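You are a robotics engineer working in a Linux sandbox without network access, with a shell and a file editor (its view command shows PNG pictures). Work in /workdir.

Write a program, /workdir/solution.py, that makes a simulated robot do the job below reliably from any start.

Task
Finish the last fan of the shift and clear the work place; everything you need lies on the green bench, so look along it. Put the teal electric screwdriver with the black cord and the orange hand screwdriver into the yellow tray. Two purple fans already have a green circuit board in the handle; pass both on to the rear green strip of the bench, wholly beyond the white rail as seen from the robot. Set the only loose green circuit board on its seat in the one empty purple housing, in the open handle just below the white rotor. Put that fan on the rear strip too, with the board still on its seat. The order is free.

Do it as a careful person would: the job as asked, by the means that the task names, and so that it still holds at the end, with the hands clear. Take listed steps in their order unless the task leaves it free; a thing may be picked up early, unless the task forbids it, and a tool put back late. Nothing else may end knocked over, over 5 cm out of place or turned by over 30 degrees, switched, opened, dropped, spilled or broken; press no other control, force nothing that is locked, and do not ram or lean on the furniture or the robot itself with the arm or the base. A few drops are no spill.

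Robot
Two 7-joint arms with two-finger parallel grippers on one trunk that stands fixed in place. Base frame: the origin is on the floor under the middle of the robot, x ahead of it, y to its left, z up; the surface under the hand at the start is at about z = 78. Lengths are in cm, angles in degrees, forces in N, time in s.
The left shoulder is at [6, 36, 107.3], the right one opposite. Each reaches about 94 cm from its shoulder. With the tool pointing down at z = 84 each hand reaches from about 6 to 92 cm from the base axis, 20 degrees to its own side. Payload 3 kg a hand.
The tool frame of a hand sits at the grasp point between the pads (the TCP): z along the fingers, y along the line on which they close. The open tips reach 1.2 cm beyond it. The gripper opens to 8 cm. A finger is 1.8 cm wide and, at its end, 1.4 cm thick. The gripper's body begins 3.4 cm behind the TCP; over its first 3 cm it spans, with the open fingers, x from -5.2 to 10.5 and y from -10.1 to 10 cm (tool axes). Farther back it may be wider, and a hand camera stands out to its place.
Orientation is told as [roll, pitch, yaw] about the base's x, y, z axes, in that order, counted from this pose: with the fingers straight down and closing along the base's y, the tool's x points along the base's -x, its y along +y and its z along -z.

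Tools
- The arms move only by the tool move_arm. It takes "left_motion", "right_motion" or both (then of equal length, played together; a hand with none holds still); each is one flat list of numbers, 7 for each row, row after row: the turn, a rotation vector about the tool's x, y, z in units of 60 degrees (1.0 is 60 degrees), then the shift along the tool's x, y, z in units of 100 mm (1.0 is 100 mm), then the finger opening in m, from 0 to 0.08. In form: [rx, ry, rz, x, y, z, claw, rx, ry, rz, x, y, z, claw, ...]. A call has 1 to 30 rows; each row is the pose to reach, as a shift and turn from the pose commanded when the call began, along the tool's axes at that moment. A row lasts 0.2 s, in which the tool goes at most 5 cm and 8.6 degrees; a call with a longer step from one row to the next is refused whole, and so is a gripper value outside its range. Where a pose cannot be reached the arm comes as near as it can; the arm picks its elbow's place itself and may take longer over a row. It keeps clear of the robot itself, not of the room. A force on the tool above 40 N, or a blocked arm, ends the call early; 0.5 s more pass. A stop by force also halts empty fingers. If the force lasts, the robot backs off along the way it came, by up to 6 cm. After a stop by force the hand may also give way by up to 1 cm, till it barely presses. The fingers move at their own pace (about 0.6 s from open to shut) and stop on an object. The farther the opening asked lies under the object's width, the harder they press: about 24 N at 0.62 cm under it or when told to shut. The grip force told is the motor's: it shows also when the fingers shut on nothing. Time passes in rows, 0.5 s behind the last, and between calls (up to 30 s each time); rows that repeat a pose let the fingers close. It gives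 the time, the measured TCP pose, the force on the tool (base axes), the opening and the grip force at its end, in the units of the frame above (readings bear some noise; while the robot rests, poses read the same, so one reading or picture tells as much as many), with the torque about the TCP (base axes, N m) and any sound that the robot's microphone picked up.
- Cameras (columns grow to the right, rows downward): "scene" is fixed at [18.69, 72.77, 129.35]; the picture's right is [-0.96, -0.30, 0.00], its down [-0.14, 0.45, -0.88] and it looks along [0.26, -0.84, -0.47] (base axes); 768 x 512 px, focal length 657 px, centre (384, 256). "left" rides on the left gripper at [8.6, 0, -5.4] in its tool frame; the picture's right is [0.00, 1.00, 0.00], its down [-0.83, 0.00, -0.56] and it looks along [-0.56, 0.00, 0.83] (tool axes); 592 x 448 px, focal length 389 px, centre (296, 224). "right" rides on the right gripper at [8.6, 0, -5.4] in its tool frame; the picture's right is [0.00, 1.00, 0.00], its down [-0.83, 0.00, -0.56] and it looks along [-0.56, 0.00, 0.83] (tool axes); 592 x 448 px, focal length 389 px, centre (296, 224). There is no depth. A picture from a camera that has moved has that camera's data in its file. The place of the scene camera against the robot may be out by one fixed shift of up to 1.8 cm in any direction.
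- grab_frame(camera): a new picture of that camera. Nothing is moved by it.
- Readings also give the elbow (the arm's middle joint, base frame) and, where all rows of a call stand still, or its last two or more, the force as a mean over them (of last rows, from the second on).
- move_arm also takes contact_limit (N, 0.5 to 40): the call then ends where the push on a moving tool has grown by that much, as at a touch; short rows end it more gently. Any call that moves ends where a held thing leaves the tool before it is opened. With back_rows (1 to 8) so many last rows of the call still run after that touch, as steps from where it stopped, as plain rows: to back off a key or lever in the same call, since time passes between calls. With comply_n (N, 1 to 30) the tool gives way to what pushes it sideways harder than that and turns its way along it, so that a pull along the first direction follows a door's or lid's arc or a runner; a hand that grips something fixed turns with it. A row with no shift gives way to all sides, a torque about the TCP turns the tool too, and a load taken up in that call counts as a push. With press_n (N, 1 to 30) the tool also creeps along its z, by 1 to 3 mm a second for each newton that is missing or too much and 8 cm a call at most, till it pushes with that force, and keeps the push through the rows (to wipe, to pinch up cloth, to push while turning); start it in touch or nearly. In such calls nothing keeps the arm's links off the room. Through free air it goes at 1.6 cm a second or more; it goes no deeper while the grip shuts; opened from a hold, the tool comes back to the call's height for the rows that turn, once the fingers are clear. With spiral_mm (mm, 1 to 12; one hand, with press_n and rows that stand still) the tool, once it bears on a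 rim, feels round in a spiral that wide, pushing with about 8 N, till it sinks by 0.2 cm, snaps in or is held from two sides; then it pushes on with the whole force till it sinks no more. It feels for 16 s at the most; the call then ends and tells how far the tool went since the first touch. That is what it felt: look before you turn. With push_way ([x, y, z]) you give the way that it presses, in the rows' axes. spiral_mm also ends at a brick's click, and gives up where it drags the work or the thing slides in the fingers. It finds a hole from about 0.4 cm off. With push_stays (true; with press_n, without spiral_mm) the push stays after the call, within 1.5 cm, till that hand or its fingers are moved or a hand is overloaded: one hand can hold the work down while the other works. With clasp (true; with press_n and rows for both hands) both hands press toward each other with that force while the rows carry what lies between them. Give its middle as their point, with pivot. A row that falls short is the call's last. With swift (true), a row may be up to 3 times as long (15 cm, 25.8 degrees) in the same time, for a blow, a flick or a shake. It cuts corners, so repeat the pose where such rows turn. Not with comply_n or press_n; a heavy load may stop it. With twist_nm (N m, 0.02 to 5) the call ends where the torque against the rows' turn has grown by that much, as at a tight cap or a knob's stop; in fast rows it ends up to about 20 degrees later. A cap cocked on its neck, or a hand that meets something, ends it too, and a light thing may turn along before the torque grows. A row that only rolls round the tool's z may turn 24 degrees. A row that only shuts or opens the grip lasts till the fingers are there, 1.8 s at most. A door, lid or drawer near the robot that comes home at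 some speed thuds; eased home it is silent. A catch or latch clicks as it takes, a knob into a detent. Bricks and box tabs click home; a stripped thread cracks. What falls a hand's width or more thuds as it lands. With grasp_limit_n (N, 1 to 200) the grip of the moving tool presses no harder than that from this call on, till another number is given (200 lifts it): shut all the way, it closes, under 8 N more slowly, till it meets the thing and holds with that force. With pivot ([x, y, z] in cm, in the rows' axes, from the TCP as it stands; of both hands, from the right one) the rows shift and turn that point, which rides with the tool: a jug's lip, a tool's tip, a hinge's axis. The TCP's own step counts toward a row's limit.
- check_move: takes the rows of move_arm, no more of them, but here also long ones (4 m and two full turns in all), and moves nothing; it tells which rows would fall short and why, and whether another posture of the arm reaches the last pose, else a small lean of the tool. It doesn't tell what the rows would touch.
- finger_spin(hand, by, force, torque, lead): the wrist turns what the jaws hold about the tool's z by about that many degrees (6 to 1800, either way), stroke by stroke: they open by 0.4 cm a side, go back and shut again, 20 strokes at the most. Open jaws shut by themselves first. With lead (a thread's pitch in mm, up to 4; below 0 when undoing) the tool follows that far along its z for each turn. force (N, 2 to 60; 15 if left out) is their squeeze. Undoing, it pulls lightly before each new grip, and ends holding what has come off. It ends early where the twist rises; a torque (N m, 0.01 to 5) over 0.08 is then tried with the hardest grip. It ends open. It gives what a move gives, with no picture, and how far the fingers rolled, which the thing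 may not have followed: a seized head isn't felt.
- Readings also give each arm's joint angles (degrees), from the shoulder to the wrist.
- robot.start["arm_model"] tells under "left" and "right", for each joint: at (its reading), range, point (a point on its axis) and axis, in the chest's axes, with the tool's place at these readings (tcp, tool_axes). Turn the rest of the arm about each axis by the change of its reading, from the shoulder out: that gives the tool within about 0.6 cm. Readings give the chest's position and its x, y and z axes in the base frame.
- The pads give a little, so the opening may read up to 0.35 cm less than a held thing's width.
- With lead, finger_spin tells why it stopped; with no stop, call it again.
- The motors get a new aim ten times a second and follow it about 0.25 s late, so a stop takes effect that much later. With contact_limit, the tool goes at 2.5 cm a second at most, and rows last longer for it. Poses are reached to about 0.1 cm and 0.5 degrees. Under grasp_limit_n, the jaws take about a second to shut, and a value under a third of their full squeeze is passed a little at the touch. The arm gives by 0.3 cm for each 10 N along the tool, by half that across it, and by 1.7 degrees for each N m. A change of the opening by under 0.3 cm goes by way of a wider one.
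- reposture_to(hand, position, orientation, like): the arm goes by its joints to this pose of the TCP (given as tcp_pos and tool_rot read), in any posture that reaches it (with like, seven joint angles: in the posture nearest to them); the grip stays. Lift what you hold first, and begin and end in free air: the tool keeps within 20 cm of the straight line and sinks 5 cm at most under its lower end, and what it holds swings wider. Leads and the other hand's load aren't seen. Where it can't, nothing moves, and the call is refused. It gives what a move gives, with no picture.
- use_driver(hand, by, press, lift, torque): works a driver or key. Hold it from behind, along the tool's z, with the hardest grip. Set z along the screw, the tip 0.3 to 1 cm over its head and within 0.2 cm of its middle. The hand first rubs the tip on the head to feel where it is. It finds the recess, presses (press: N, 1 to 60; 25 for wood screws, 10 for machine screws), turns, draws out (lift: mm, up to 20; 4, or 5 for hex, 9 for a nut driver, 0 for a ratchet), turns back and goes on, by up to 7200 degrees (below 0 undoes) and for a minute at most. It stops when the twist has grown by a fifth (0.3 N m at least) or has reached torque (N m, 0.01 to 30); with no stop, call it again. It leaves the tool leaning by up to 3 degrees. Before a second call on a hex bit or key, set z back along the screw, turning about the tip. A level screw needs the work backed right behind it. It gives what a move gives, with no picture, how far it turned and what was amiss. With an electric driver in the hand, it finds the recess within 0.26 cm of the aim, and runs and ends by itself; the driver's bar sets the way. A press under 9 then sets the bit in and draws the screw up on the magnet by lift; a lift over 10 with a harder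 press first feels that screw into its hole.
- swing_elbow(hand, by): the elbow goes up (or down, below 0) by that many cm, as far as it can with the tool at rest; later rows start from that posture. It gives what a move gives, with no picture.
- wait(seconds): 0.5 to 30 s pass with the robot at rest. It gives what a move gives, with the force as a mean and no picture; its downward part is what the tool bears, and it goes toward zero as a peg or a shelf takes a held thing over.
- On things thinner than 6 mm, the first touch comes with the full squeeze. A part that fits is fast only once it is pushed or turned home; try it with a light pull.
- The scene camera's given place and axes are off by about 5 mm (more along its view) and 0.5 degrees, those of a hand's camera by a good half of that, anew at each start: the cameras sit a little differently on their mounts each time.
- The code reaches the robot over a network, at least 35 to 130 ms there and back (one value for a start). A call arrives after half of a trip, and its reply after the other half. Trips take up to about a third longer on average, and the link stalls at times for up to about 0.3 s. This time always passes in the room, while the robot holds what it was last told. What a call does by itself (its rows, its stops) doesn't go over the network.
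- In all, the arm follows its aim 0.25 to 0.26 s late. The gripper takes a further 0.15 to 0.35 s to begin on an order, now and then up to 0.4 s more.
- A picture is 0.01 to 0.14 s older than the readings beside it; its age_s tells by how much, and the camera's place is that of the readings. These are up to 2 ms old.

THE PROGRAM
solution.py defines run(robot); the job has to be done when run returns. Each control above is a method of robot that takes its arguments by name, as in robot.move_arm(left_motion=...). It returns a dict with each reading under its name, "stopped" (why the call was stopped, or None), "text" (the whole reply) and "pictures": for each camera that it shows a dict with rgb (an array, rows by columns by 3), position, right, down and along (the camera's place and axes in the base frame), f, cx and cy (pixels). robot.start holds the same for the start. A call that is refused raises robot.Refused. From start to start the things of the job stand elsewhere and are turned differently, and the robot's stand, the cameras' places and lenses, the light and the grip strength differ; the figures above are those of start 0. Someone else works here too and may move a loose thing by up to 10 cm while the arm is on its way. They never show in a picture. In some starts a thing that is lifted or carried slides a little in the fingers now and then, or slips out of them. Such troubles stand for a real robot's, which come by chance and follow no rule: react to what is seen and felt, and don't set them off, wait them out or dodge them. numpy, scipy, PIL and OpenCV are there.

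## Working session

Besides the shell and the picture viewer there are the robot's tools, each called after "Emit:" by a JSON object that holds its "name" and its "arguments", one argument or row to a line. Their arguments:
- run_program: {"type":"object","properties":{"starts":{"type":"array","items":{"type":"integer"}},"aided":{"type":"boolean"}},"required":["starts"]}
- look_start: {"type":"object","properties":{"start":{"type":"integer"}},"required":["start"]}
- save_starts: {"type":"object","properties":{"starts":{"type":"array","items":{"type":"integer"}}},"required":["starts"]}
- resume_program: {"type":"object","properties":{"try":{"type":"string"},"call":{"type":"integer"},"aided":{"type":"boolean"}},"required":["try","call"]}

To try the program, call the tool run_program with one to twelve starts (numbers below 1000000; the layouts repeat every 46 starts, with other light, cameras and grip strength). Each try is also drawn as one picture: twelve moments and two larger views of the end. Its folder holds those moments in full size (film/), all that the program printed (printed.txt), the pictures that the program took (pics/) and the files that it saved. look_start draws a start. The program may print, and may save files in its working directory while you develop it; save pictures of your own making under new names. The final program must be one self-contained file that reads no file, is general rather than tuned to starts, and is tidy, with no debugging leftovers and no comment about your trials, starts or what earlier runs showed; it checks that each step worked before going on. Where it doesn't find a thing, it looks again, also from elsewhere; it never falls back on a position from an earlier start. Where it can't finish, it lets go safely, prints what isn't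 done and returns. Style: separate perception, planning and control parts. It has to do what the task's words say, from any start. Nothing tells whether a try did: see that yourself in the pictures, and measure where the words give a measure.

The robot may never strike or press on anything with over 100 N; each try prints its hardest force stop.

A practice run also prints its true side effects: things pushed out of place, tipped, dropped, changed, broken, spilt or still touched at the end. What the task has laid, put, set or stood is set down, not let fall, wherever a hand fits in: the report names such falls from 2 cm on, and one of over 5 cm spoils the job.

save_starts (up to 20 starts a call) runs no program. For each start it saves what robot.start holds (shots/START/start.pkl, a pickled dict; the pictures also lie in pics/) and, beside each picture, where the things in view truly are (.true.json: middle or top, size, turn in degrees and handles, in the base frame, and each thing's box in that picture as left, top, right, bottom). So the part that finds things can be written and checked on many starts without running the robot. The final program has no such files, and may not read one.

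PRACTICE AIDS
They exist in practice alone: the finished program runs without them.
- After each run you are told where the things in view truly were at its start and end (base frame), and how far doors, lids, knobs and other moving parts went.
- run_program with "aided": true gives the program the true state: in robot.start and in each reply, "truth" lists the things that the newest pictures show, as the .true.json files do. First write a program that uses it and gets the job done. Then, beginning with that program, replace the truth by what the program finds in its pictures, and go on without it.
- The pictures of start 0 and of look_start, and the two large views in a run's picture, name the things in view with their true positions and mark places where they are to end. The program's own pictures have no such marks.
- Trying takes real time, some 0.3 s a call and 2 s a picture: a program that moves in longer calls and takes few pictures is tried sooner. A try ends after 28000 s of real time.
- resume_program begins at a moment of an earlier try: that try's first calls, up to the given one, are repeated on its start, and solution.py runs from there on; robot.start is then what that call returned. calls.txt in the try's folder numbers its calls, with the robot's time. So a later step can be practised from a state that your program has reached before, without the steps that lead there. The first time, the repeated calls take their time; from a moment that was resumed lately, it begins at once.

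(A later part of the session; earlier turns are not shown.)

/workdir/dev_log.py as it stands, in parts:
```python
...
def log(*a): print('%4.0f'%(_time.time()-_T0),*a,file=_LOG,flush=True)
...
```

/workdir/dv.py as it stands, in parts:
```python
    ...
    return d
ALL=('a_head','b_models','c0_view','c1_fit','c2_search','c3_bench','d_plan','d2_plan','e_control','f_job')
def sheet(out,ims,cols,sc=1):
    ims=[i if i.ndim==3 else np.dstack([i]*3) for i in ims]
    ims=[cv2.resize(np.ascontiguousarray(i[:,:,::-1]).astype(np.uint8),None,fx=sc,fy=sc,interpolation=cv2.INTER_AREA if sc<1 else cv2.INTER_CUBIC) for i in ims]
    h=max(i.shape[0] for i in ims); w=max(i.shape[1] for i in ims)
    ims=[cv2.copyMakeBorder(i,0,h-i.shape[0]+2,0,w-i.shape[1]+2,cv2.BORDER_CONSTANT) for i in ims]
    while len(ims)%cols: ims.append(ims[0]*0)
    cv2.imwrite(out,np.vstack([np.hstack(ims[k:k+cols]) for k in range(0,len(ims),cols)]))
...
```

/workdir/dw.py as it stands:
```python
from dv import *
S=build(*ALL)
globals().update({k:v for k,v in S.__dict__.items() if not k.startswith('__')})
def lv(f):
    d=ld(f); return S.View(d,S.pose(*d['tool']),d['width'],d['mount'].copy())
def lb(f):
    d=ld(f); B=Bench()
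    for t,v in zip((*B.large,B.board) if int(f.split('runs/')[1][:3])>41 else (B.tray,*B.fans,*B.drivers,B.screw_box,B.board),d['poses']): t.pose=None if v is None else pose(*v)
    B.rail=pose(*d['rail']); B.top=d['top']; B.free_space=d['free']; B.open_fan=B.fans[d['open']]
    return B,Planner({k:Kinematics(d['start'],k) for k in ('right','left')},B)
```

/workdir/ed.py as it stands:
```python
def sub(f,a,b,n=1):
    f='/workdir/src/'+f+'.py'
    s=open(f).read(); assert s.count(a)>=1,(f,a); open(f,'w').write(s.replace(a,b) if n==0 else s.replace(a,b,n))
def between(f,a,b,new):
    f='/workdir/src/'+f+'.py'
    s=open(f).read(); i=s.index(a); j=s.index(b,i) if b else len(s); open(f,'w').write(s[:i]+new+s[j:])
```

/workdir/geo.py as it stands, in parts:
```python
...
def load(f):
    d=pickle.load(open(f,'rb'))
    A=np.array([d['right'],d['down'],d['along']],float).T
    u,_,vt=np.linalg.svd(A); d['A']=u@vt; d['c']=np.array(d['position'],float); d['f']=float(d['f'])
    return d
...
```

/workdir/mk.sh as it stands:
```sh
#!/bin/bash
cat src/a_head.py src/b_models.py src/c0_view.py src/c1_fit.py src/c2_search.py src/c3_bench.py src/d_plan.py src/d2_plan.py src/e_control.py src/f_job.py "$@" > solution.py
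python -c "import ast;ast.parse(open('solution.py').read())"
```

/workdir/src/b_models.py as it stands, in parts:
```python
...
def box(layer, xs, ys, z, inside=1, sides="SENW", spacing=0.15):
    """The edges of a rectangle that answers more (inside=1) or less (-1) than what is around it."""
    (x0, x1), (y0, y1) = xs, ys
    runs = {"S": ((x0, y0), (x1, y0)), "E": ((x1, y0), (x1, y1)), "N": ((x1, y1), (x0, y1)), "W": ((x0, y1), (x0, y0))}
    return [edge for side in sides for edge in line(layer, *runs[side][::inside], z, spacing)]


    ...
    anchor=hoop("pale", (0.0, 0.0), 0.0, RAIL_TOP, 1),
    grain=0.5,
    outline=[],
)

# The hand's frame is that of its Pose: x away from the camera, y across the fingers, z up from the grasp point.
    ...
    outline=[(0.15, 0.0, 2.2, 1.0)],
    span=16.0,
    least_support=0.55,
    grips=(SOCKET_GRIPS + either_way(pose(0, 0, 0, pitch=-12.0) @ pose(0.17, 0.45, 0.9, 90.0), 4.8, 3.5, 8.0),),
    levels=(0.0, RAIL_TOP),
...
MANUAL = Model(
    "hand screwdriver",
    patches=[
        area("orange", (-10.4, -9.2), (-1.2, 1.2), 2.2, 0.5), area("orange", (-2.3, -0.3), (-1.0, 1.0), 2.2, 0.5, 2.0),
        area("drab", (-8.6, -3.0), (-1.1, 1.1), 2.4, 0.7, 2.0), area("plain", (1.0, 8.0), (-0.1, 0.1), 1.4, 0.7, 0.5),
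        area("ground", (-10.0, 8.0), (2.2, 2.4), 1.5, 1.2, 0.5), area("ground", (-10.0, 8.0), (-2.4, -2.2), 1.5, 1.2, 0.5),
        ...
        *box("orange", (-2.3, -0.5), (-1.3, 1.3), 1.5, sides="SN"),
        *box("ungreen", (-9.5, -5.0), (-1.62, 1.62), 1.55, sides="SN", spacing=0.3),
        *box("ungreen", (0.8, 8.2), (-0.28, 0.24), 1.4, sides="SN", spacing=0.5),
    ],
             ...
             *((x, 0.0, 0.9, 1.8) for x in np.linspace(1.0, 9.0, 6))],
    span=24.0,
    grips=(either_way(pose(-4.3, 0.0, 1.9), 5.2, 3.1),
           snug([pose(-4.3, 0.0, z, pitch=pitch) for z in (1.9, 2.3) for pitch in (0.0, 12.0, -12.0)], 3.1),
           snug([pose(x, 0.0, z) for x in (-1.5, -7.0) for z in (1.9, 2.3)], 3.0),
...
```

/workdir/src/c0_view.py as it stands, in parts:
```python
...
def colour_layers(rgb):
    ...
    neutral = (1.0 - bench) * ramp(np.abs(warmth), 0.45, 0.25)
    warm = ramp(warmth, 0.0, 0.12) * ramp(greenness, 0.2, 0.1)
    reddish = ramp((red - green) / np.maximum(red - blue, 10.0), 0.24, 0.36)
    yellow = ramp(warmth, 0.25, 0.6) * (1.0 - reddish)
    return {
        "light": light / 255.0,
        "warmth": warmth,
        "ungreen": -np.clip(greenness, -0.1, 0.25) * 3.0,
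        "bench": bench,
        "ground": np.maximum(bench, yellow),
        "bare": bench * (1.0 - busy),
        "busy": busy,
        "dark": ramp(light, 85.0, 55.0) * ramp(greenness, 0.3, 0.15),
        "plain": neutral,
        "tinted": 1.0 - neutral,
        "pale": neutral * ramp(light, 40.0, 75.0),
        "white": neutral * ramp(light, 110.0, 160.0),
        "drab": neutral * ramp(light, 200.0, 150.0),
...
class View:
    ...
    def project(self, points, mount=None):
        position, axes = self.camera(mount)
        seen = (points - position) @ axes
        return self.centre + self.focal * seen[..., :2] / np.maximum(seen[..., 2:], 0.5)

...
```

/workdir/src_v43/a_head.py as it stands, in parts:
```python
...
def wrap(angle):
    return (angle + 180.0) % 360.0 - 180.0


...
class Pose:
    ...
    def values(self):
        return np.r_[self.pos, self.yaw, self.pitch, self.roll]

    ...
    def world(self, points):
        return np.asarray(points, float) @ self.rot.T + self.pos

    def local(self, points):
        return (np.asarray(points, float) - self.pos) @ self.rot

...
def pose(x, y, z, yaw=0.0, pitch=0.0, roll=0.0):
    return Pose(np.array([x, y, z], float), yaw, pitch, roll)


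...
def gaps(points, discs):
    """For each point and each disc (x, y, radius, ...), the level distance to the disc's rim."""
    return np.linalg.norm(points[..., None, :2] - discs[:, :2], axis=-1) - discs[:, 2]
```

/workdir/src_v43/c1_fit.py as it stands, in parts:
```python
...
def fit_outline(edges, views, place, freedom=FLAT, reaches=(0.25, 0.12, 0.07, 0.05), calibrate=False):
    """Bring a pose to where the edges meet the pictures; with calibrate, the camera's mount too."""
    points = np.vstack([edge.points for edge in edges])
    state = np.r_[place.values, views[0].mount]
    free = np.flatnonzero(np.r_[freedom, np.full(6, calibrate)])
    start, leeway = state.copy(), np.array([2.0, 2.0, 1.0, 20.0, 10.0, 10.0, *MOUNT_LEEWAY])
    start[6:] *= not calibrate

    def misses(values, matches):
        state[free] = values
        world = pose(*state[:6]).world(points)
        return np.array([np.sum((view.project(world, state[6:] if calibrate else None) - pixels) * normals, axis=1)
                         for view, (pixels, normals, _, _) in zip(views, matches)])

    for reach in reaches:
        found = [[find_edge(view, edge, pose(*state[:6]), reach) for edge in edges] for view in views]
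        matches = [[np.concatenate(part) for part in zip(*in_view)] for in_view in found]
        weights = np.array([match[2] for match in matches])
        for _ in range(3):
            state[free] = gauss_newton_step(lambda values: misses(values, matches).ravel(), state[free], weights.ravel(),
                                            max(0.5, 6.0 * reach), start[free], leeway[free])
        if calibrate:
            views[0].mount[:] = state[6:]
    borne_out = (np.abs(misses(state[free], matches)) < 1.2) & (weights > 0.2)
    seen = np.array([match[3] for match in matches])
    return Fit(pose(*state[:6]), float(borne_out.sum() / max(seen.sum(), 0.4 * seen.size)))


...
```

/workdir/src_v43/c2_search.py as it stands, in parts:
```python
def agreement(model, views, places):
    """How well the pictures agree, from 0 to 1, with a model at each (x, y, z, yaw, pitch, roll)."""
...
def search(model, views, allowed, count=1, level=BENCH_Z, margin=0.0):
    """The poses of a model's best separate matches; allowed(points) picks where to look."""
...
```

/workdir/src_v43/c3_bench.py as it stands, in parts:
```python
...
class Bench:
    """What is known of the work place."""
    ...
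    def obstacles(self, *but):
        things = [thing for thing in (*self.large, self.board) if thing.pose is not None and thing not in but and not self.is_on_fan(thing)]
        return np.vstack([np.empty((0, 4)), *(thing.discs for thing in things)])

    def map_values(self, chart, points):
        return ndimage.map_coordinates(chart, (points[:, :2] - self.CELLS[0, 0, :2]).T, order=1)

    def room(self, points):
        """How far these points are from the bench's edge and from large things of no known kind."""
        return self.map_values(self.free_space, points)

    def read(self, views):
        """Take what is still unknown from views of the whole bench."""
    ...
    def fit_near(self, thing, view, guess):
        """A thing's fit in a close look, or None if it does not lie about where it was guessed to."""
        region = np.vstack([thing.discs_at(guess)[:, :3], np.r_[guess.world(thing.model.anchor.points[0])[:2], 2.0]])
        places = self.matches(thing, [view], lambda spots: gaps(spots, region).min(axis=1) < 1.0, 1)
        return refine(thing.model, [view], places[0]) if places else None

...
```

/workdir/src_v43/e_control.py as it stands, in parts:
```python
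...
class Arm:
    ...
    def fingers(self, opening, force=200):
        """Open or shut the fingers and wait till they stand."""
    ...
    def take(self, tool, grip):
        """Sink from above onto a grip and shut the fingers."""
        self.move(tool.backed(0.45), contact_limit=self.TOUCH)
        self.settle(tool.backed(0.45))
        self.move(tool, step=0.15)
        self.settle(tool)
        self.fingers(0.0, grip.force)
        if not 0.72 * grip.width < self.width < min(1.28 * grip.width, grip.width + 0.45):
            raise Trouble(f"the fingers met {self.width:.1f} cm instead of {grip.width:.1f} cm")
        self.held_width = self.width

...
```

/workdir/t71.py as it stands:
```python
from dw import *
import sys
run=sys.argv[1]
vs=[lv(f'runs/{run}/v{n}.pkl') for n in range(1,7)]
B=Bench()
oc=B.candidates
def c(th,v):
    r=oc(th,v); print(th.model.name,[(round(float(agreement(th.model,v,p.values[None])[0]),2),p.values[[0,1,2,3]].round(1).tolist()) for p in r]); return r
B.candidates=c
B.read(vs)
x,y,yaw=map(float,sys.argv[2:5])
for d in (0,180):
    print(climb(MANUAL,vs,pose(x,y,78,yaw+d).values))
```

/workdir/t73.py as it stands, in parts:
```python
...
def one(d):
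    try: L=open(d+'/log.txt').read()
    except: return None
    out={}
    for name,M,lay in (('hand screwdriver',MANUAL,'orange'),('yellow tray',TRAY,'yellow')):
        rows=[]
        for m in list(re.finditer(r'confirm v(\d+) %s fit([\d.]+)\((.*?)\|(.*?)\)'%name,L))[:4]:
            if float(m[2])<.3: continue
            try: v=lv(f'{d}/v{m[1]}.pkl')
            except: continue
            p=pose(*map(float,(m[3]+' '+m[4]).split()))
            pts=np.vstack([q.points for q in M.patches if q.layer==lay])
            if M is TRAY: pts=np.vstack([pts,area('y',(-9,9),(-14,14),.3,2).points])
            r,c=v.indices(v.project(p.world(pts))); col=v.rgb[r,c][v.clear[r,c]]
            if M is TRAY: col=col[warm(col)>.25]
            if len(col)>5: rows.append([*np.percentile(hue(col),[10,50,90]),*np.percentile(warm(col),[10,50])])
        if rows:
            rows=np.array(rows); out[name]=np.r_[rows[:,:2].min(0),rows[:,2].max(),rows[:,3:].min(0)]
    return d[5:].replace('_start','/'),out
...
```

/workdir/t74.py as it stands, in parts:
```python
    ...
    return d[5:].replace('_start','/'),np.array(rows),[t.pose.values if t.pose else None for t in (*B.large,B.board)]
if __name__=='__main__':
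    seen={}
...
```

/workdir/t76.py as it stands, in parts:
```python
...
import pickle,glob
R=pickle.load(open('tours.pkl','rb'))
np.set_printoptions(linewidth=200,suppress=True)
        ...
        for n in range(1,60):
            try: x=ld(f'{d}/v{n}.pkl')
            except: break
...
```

```bash
cd /workdir && cat > t77.py <<'E'
from dw import *
import pickle,glob,re
from multiprocessing import Pool
R=pickle.load(open('tours.pkl','rb'))
def one(r):
    name,X,P=r
    if P[1] is None: return None
    d='runs/'+name.replace('/','_start')
    vs=[lv(f'{d}/v{n}.pkl') for n in range(1,7)]
    out=[]
    B=Bench()
    for t,p in zip((*B.large,B.board),P): t.pose=pose(*p)
    B.read(vs)
    for th in (B.drivers[0],B.drivers[1],B.board):
        own=th.discs; others=B.obstacles(th,B.board,B.tray if th in B.drivers else None)
        def allowed(s): return (gaps(s,own).min(axis=1)>3)&(gaps(s,others).min(axis=1)>0)&((B.room(s)>1) if th is B.board else B.map_values(B.top,s)>.9)
        m=replace(th.model,pass_mark=0.)
        ps=search(m,vs,allowed,1)
        out.append(float(agreement(m,vs,ps[0].values[None])[0]) if ps else 0)
    L=open(d+'/log.txt').read(); ch=[]
    for m in list(re.finditer(r'confirm v(\d+) hand screwdriver fit([\d.]+)\((.*?)\|(.*?)\)',L))[:3]:
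        v=lv(f'{d}/v{m[1]}.pkl'); p=pose(*map(float,(m[3]+' '+m[4]).split()))
        f=B.fit_near(B.drivers[0],v,p)
        ch.append((name,m[1],float(m[2]),f.support if f else 0,*(p.local(f.pose.pos)[:2] if f else (9,9)),wrap(f.pose.yaw-p.yaw) if f else 99))
    for m in list(re.finditer(r'confirm v(\d+) yellow tray fit([\d.]+)\((.*?)\|(.*?)\)',L))[:1]:
        v=lv(f'{d}/v{m[1]}.pkl'); p=pose(*map(float,(m[3]+' '+m[4]).split()))
        f=B.fit_near(B.tray,v,p)
        ch.append((name,'T'+m[1],float(m[2]),f.support if f else 0,*(p.local(f.pose.pos)[:2] if f else (9,9)),wrap(2*(f.pose.yaw-p.yaw))/2 if f else 99))
    return out,ch
if __name__=='__main__':
    Q=[q for q in Pool(2).imap(one,R) if q]
    np.set_printoptions(linewidth=200,suppress=True)
    print(np.percentile([q[0] for q in Q],[50,90,100],axis=0).round(2))
    for T in (False,True):
        C=[c for q in Q for c in q[1] if c[1].startswith('T')==T]
        print(np.percentile([c[2:] for c in C],[0,3,50,97,100],axis=0).round(2))
        print([(c[0],c[1],np.round(c[2:],2).tolist()) for c in C if c[3]<.4 or abs(c[4])>.4 or abs(c[5])>.3])
E
time python t77.py
```

```text
[[0.56 0.73 0.68]
 [0.61 0.73 0.72]
 [0.65 0.74 0.76]]
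[[   0.26    0.28  -10.69   -1.12 -176.66]
 [   0.38    0.37   -0.06   -0.15   -7.2 ]
 [   0.48    0.46   -0.03    0.     -0.01]
 [   0.95    0.95    0.      0.05    1.75]
 [   0.95    0.98    0.95    0.14    8.56]]
[('033/2', '29', [0.53, 0.5, 0.49, 0.05, -0.61]), ('033/2', '34', [0.37, 0.28, 0.95, 0.02, -0.44]), ('034/3', '80', [0.43, 0.38, -0.04, 0.01, -0.29]), ('039/138', '45', [0.44, 0.39, -0.02, -0.01, 0.08]), ('039/138', '61', [0.41, 0.37, -0.05, 0.02, 0.2]), ('039/139', '50', [0.44, 0.39, -0.03, 0.0, 0.27]), ('039/141', '48', [0.29, 0.57, -10.69, -1.12, -173.4]), ('039/143', '63', [0.42, 0.37, -0.04, -0.14, -6.41]), ('039/146', '61', [0.41, 0.39, -0.03, -0.15, -6.44]), ('039/148', '48', [0.41, 0.38, -0.03, 0.02, -0.02]), ('039/152', '66', [0.49, 0.39, -0.03, -0.15, -7.36]), ('039/152', '82', [0.42, 0.39, -0.04, -0.0, 0.16]), ('040/20', '57', [0.39, 0.36, -0.02, 0.14, 7.23]), ('040/20', '70', [0.4, 0.38, -0.02, 0.13, 7.88]), ('040/23', '47', [0.41, 0.39, -0.02, -0.01, 0.14]), ('040/26', '52', [0.38, 0.39, -0.03, -0.02, 0.09]), ('040/26', '68', [0.4, 0.38, -0.05, 0.04, -0.2]), ('040/28', '72', [0.26, 0.49, -10.66, -0.38, -176.66]), ('040/31', '93', [0.43, 0.39, -0.03, 0.04, 0.48]), ('043/117', '102', [0.41, 0.39, -0.04, -0.01, 0.01]), ('043/68', '85', [0.43, 0.39, -0.03, 0.04, -0.31]), ('043/68', '101', [0.44, 0.39, -0.04, -0.01, 0.11]), ('043/73', '51', [0.4, 0.39, -0.0, -0.0, 0.07])]
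[[ 0.44  0.42 -0.29 -0.02 -0.05]
 [ 0.48  0.48 -0.29 -0.01 -0.04]
 [ 0.56  0.6  -0.    0.    0.  ]
 [ 0.79  0.79  0.01  0.02  0.38]
 [ 0.86  0.86  0.04  0.27  0.49]]
[]
real	2m17.887s
user	4m17.181s
sys	0m8.864s
```

```bash
cd /workdir && cat > t78.py <<'E'
from dw import *
import re
ims=[]
for name,n in (('039/143',63),('040/20',57),('039/141',48),('040/28',72),('033/2',34),('039/152',66)):
    d='runs/'+name.replace('/','_start'); L=open(d+'/log.txt').read()
    m=re.search(r'confirm v%d hand screwdriver fit([\d.]+)\((.*?)\|(.*?)\)'%n,L)
    v=lv(f'{d}/v{n}.pkl'); p=pose(*map(float,(m[2]+' '+m[3]).split()))
    B=Bench(); f=B.fit_near(B.drivers[0],v,p)
    im=v.rgb.copy()
    for P,col in ((p,(255,0,0)),(f.pose,(0,0,255))):
        for e in MANUAL.edges:
            for u in v.project(P.world(e.points)): cv2.circle(im,(int(u[0]+.5),int(u[1]+.5)),1,col,-1)
    ims.append(im[80:370,60:540])
sheet('v/a.png',ims,3,1)
E
python t78.py
```

```text
(no output)
```

View /workdir/v/a.png

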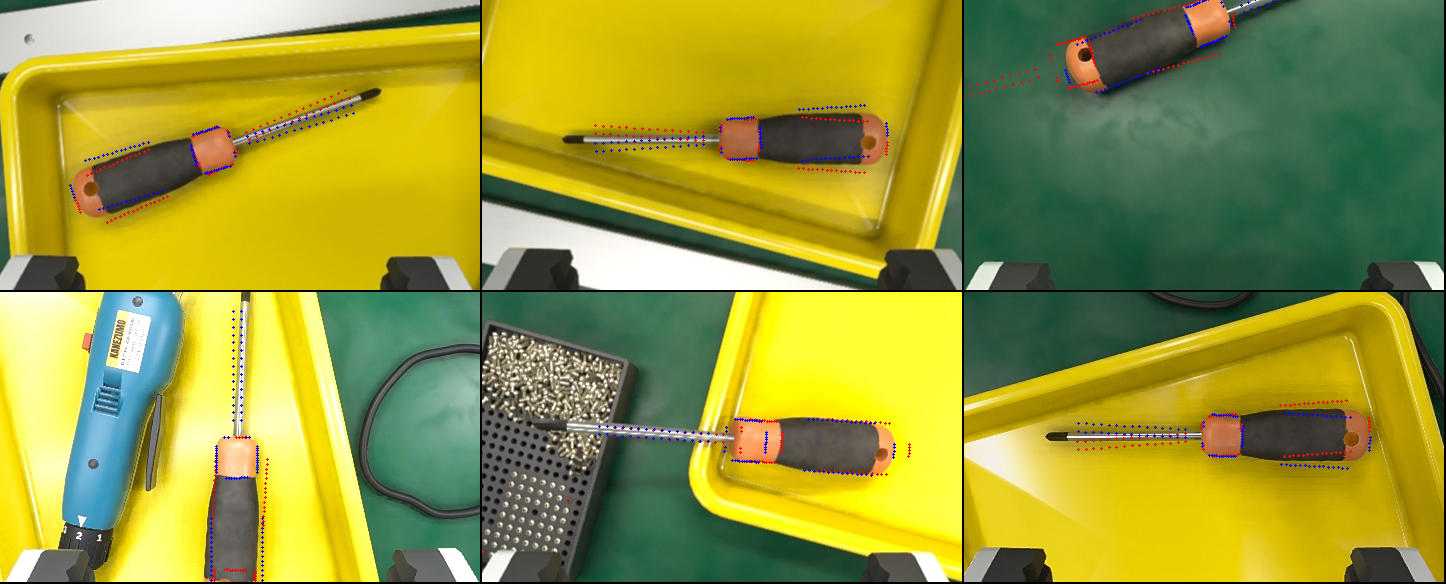

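```bash
cd /workdir && cat > e4.py <<'E'
from ed import *
sub('c0_view','''        "bench": bench,
''','''        "grey": -np.minimum(np.ptp(rgb, axis=2) / level, 1.0),
        "bench": bench,
''')
sub('b_models','''*box("ungreen", (-9.5, -5.0), (-1.62, 1.62)''','''*box("grey", (-9.5, -5.0), (-1.62, 1.62)''')
sub('b_models','''*box("ungreen", (0.8, 8.2), (-0.28, 0.24)''','''*box("grey", (0.8, 8.2), (-0.28, 0.24)''')
sub('b_models','''    grain=0.5,
    outline=[],
''','''    grain=0.5,
    outline=[],
    pass_mark=0.62,
''')
sub('b_models','''    span=16.0,
''','''    span=16.0,
    pass_mark=0.67,
''')
E
python e4.py; python t78.py; time python t77.py
```

```text
[[0.56 0.73 0.68]
 [0.61 0.73 0.72]
 [0.65 0.74 0.76]]
[[   0.26    0.51  -10.69   -1.1  -173.31]
 [   0.38    0.6    -0.06   -0.11   -4.38]
 [   0.48    0.76   -0.03   -0.01   -0.29]
 [   0.95    0.92   -0.      0.09    3.95]
 [   0.95    0.95    0.49    0.09  179.81]]
[('033/2', '29', [0.53, 0.52, 0.49, 0.07, -1.09]), ('039/141', '48', [0.29, 0.6, -10.69, -1.1, -173.31]), ('040/28', '72', [0.26, 0.72, -10.65, -0.32, 179.81])]
[[ 0.44  0.42 -0.29 -0.02 -0.05]
 [ 0.48  0.48 -0.29 -0.01 -0.04]
 [ 0.56  0.6  -0.    0.    0.  ]
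 [ 0.79  0.79  0.01  0.02  0.38]
 [ 0.86  0.86  0.04  0.27  0.49]]
[]
real	2m26.559s
user	4m35.776s
sys	0m9.921s
```

View /workdir/v/a.png

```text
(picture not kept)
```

```bash
cd /workdir && grep -n -A45 'board onto its seat' runs/043_start117/log.txt | cut -c1-200 | sed -n 1,62p
```

```text
24: 362 > pursue  board onto its seat 
25- 370    confirm v17 fan fit0.98(88.18 3.04 78.00|82.0 0.0 0.0) moved 0.0
26- 371    board_on_fan v17 fan(88.18 3.04 78.00|82.0 0.0 0.0) => None
27- 381    confirm v18 circuit board fit0.98(71.89 -11.04 78.44|-61.4 12.0 0.0) moved 0.0
28- 386 > bring  fan(88.18 3.04 78.00|82.0 0.0 0.0) left g(0.00 4.80 3.30|-116.0 -14.0 0.0) -> (67.18 0.04 78.00|7.0 -0.0 0.0)
29- 411    still v19 0.69 (-0.04 -0.08 0.00|0.4 -0.0 0.0)
30- 431    carry n 20 z 83.5..83.5 mid [75.0, 4.0, 84.0] w 6.92
31- 471    release at (66.34 4.88 81.37|-108.6 -14.3 0.1) w 6.96 F 0.7
32- 484    confirm v20 fan fit0.96(67.06 0.14 78.00|8.4 0.0 0.0) moved 0.2
33- 484    board_on_fan v20 fan(67.06 0.14 78.00|8.4 0.0 0.0) => None
34- 500    confirm v21 circuit board fit0.98(71.91 -11.08 78.44|-61.1 12.0 0.0) moved 0.0
35- 535    mount_from_fan [v22 v23 v24 ..4] (67.06 0.14 78.00|8.4 0.0 0.0) => fit0.98(66.99 0.10 78.00|8.4 0.0 0.0)
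36- 544    confirm v26 circuit board fit0.97(71.84 -11.04 78.44|-61.2 12.0 0.0) moved 0.1
37- 554    fit_tilted_board [v26 v27 v28] (71.84 -11.04 78.44|-61.2 12.0 0.0) => fit0.97(71.85 -11.05 78.44|-61.1 13.0 0.1)
38- 554 > seat_board  right False
39- 559    still v29 0.97 (0.01 0.02 0.00|0.1 0.0 -0.0)
40- 571    STOP right (70.94 -10.54 80.18|119.0 -6.9 0.3) F 0 stopped in row 3 (right hand): the held thing left the tool; the commanded pose is now the measured one
41- 571  ! seat_board Slipped the held thing left the fingers
42- 571    TROUBLE Slipped the held thing left the fingers (70.94 -10.54 80.18|119.0 -6.9 0.3) [0, 50, 24, 88, -16, 47, -91]
43- 571    release at (70.94 -10.54 80.18|119.0 -6.9 0.3) w 0.91 F 0.4
44- 581    confirm v30 fan fit0.98(66.97 0.13 78.00|8.4 0.0 0.0) moved 0.0
45- 582    board_on_fan v30 fan(66.97 0.13 78.00|8.4 0.0 0.0) => None
46- 587    confirm v31 circuit board fit0.83(71.87 -11.06 78.44|-59.6 12.0 0.0) moved 0.0
47- 591    confirm v32 circuit board fit0.82(71.88 -11.06 78.44|-59.8 12.0 0.0) moved 0.0
48- 601    fit_tilted_board [v32 v33 v34] (71.88 -11.06 78.44|-59.8 12.0 0.0) => fit0.93(71.88 -11.05 78.44|-59.3 9.5 3.5)
49- 601 > seat_board  right False
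50- 606    still v35 0.95 (-0.01 -0.02 -0.00|0.1 0.0 -0.0)
51- 619    STOP right (70.77 -10.56 80.05|120.0 -3.6 -3.8) F 1 stopped in row 3 (right hand): the held thing left the tool; the commanded pose is now the measured one
52- 619  ! seat_board Slipped the held thing left the fingers
53- 619    TROUBLE Slipped the held thing left the fingers (70.77 -10.56 80.05|120.0 -3.6 -3.8) [1, 48, 22, 93, -19, 40, -89]
54- 619    release at (70.77 -10.56 80.05|120.0 -3.6 -3.8) w 0.93 F 0.6
55- 627    confirm v36 fan fit0.98(66.97 0.11 78.00|8.4 0.0 0.0) moved 0.0
56- 627    board_on_fan v36 fan(66.97 0.11 78.00|8.4 0.0 0.0) => None
57- 631    confirm v37 circuit board fit0.78(71.90 -11.06 78.44|-59.8 12.0 0.0) moved 0.0
58- 634    confirm v38 circuit board fit0.79(71.88 -11.06 78.44|-59.7 12.0 0.0) moved 0.0
59- 641    fit_tilted_board [v38 v39 v40] (71.88 -11.06 78.44|-59.7 12.0 0.0) => fit0.88(71.88 -11.06 78.44|-59.2 9.7 3.1)
60- 641 > seat_board  right False
61- 644    still v41 0.95 (0.01 0.00 0.00|0.1 0.0 -0.0)
62- 653    STOP right (70.86 -10.58 80.09|120.4 -3.5 -3.0) F 1 stopped in row 3 (right hand): the held thing left the tool; the commanded pose is now the measured one
63- 653  ! seat_board Slipped the held thing left the fingers
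64- 653    TROUBLE Slipped the held thing left the fingers (70.86 -10.58 80.09|120.4 -3.5 -3.0) [2, 48, 22, 92, -18, 41, -90]
65- 653    release at (70.86 -10.58 80.09|120.4 -3.5 -3.0) w 0.91 F 0.9
66- 660    confirm v42 fan fit0.99(67.00 0.13 78.00|8.4 0.0 0.0) moved 0.0
67- 660    board_on_fan v42 fan(67.00 0.13 78.00|8.4 0.0 0.0) => None
68- 664    confirm v43 circuit board fit0.80(71.93 -11.06 78.44|-60.1 12.0 0.0) moved 0.1
69- 667    confirm v44 circuit board fit0.81(71.94 -11.05 78.44|-60.2 12.0 0.0) moved 0.0
--
175:1676 > pursue  board onto its seat 
176-1680    confirm v113 fan fit0.95(43.14 -0.33 78.00|0.5 0.0 0.0) moved 0.1
177-1680    board_on_fan v113 fan(43.14 -0.33 78.00|0.5 0.0 0.0) => (43.29 -1.05 81.32|0.6 1.8 0.0)
178-1693    fit_tilted_board [v113 v114 v115] (43.29 -1.05 81.32|0.6 1.8 0.0) => fit0.91(43.34 -1.01 81.15|0.7 0.2 0.5)
179-1693    seated True (-0.02 0.04 0.04|0.2 0.2 0.5)
180-1693 > pursue  last fan onto the rear strip 
181-1696    confirm v116 fan fit0.95(43.23 -0.23 78.00|0.5 0.0 0.0) moved 0.1
182-1696 > pursue  hand screwdriver into the tray 
183-1701    confirm v117 yellow tray fit0.50(66.95 47.73 78.00|173.4 0.0 0.0) moved 1.8
184-1705    confirm v118 hand screwdriver fit0.37(60.91 45.41 78.00|104.1 0.0 0.0) moved 0.4
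185-1705 > pursue  electric screwdriver into the tray 
186-1708    confirm v119 yellow tray fit0.45(66.84 47.96 78.00|174.2 0.0 0.0) moved 0.2
187-1711    confirm v120 electric screwdriver fit0.54(66.14 47.85 78.00|-65.5 0.0 0.0) moved 1.0
188-1716 end
```

```bash
cd /workdir && grep -n -B3 -A1 'left the tool' runs/043_start117/calls.txt | cut -c1-260 | head -30; head -3 runs/043_start117/calls.txt | cut -c1-300; grep -h -A3 'left the tool' runs/0{3[3-9],4*}_start*/log.txt | grep -E 'STOP|release| ! ' | awk '/STOP/{printf "\n%s %s %s", $6,$13,$14} / ! /{printf " %s",$3} /release/{printf " w %s",$(NF-2)}' | sort -k4 | column -c 200
```

```text
1 3.4 s move_arm
2 6.6 s move_arm
3 6.7 s grab_framebash: column: command not found
```

```bash
cd /workdir && cat > t79.py <<'E'
import glob,re
for f in sorted(glob.glob('runs/0[34]*_start*/log.txt')):
    L=open(f).read().split('\n')
    for i,l in enumerate(L):
        if 'left the tool' in l and 'STOP' in l:
            w=next((re.search(r' w ([\d.]+)',x)[1] for x in L[i:i+6] if 'release at' in x),None)
            j=max(k for k in range(i) if '> bring' in L[k] or '> seat_board' in L[k])
            carried=any('carry n' in x for x in L[j:i])
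            if 'board' in L[j][:40]: print(f[5:-8],l[:4],re.search(r'\((.*?)\|',l)[1],re.search(r'row \d+',l)[0],'w',w,L[j][7:32],'carried' if carried else 'BEFORE')
E
python t79.py; grep -n -B12 -A3 -m1 '' /dev/null; sed -n 70,84p runs/043_start117/log.txt | cut -c1-170; grep -n grab_frame runs/043_start117/calls.txt | sed -n '29p;30p;35p;36p;53p;54p'
```

```text
035_start12  209 52.58 -11.20 80.19 row 3 w 0.94 seat_board  right False BEFORE
037_start104  351 43.17 10.83 85.65 row 20 w 0.01 seat_board  right False carried
037_start104  474 43.99 10.26 80.00 row 3 w 0.88 seat_board  right False BEFORE
037_start19  553 41.37 15.36 82.89 row 4 w 0.0 seat_board  left False carried
037_start9  479 38.57 13.73 83.56 row 6 w 0.01 seat_board  right False carried
038_start15  406 38.24 5.69 83.97 row 2 w 0.0 seat_board  right False carried
040_start21  523 51.02 18.14 81.88 row 5 w 0.01 seat_board  right False carried
040_start21  831 59.03 21.74 83.62 row 3 w 0.0 seat_board  right False carried
040_start21 1991 59.67 21.78 83.43 row 3 w 0.02 seat_board  right False carried
040_start21 2676 60.65 22.95 80.08 row 1 w 0.0 seat_board  right False carried
040_start26  425 60.07 15.07 81.42 row 17 w 0.0 seat_board  right False carried
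042_start21  660 41.09 17.92 82.63 row 2 w 0.0 seat_board  right False carried
043_start117  571 70.94 -10.54 80.18 row 3 w 0.91 seat_board  right False BEFORE
043_start117  619 70.77 -10.56 80.05 row 3 w 0.93 seat_board  right False BEFORE
043_start117  653 70.86 -10.58 80.09 row 3 w 0.91 seat_board  right False BEFORE
043_start117  685 70.77 -10.57 80.03 row 1 w 0.92 seat_board  right False BEFORE
 673    fit_tilted_board [v44 v45 v46] (71.94 -11.05 78.44|-60.2 12.0 0.0) => fit0.92(71.93 -11.06 78.43|-59.6 9.4 3.4)
 673 > seat_board  right False
 677    still v47 0.94 (-0.01 -0.00 -0.00|0.0 0.0 -0.0)
 685    STOP right (70.77 -10.57 80.03|120.3 -3.4 -3.3) F 1 stopped in row 1 (right hand): the held thing left the tool; the commanded pose is now the measured one
 685  ! seat_board Slipped the held thing left the fingers
 685    TROUBLE Slipped the held thing left the fingers (70.77 -10.57 80.03|120.3 -3.4 -3.3) [2, 48, 21, 93, -18, 40, -90]
 685    release at (70.77 -10.57 80.03|120.3 -3.4 -3.3) w 0.92 F 0.7
 691    confirm v48 fan fit0.98(66.97 0.11 78.00|8.4 0.0 0.0) moved 0.0
 691    board_on_fan v48 fan(66.97 0.11 78.00|8.4 0.0 0.0) => None
 695    confirm v49 circuit board fit0.82(71.91 -11.08 78.44|-57.9 12.0 0.0) moved 0.0
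 698    confirm v50 circuit board fit0.82(71.91 -11.09 78.44|-58.0 12.0 0.0) moved 0.0
 705    fit_tilted_board [v50 v51 v52] (71.91 -11.09 78.44|-58.0 12.0 0.0) => fit0.90(71.90 -11.08 78.40|-57.5 9.7 3.4)
 705 > seat_board  right False
 708    still v53 0.95 (-0.01 -0.01 -0.00|0.1 0.0 -0.0)
 722    carry n 22 z 81.1..85.5 mid [78.0, 1.0, 81.0] w 0.9
119:119 275.3 s grab_frame
132:132 294.2 s grab_frame
142:142 310.8 s grab_frame
154:154 328.7 s grab_frame
209:209 415.5 s grab_frame
227:227 451.9 s grab_frame
```

```bash
cd /workdir && sed -i "s/if 'board' in L\[j\]\[:40\]:/if 'board' not in L[j][:40]:/" t79.py && python t79.py | cut -c1-100; sed -n '119,132p' runs/043_start117/calls.txt | tr '\n' ';'
```

```text
037_start9  664 38.21 13.45 83.26 row 3 w 0.0 bring  fan(40.46 12.35 78 carried
038_start104  721 40.89 8.65 83.13 row 9 w 0.0 bring  fan(29.86 8.57 78. carried
038_start104  874 36.55 15.85 82.40 row 4 w 0.0 bring  hand screwdriver(2 carried
038_start104  915 45.30 7.88 82.29 row 8 w 0.0 bring  hand screwdriver(3 carried
039_start152  327 33.19 -0.25 83.27 row 3 w 0.0 bring  fan(37.85 0.02 78. carried
040_start21  579 41.83 14.87 83.40 row 4 w 0.0 bring  fan(40.40 16.45 78 carried
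040_start24  849 33.80 18.59 82.15 row 3 w 0.0 bring  hand screwdriver(3 carried
040_start24 1200 29.56 -8.41 83.27 row 4 w 0.02 bring  electric screwdriv carried
040_start26  777 46.20 6.55 83.14 row 1 w 0.01 bring  fan(42.34 9.74 78. carried
040_start27 1056 49.99 29.22 82.11 row 3 w 0.0 bring  hand screwdriver(5 carried
040_start27 1282 34.71 -21.82 84.51 row 5 w 0.0 bring  electric screwdriv carried
040_start31  297 71.44 26.97 83.23 row 8 w 0.0 bring  fan(63.16 28.73 78 carried
042_start21  924 48.11 28.22 82.32 row 4 w 0.0 bring  hand screwdriver(4 carried
043_start72  866 47.08 6.74 83.06 row 1 w 0.02 bring  fan(42.54 9.80 78. carried
119 275.3 s grab_frame;120 277.9 s move_arm;121 278.9 s move_arm;122 280.0 s move_arm;123 281.0 s move_arm;124 282.2 s move_arm;125 283.3 s move_arm;126 284.3 s move_arm;127 285.3 s move_arm;128 287.2 s move_arm;129 288.6 s move_arm;130 290.5 s move_arm;131 294.1 s move_arm;132 294.2 s grab_frame;
```

```bash
cd /workdir && cat > e4.py <<'E'
from ed import *
sub('e_control','''        self.fingers(0.0, grip.force)
        if not 0.72''','''        for _ in range(3):
            with suppress(Slipped):  # while the fingers are still closing, only their width tells what they hold
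                self.fingers(0.0, grip.force)
                break
        if not 0.72''')
sub('b_models','''    span=24.0,
''','''    span=24.0,
    least_support=0.33,
''')
E
python e4.py; ./mk.sh dev_log.py; python -c "import solution"; python t71.py 043_start67 47.4 33 -32; grep -h 'fit_leaning_driver hand' runs/*/log.txt | grep -o '=> fit....' | tr '\n' ' '
```

```text
yellow tray [(0.98, [55.0, -33.0, 78.0, 19.0])]
box of screws [(0.93, [48.6, -5.4, 78.0, 78.9])]
fan [(0.92, [43.4, 13.1, 78.0, 162.2]), (0.86, [68.3, 28.6, 78.0, -94.7]), (0.85, [67.8, 37.9, 78.0, -99.8])]
fan [(0.86, [68.3, 28.6, 78.0, -94.7]), (0.85, [67.8, 37.9, 78.0, -99.8])]
fan [(0.85, [67.8, 37.9, 78.0, -99.8])]
hand screwdriver [(0.93, [47.3, 32.8, 78.0, -32.3]), (0.83, [38.5, 39.2, 78.0, 142.8])]
electric screwdriver [(0.95, [34.4, -15.8, 78.0, 99.7]), (0.73, [102.0, -40.6, 78.0, -101.0]), (0.73, [102.3, 12.4, 78.0, -103.4])]
circuit board [(0.82, [57.1, 18.9, 78.4, 161.0])]
(0.929267444471136, Pose(pos=array([47.4  , 32.909, 78.   ]), yaw=np.float64(-33.2), pitch=np.float64(0.0), roll=np.float64(0.0)))
(0.4560959269340411, Pose(pos=array([45.657, 34.057, 78.   ]), yaw=np.float64(145.39999999999998), pitch=np.float64(0.0), roll=np.float64(0.0)))
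=> fit0.21 => fit0.23 => fit0.20 
```

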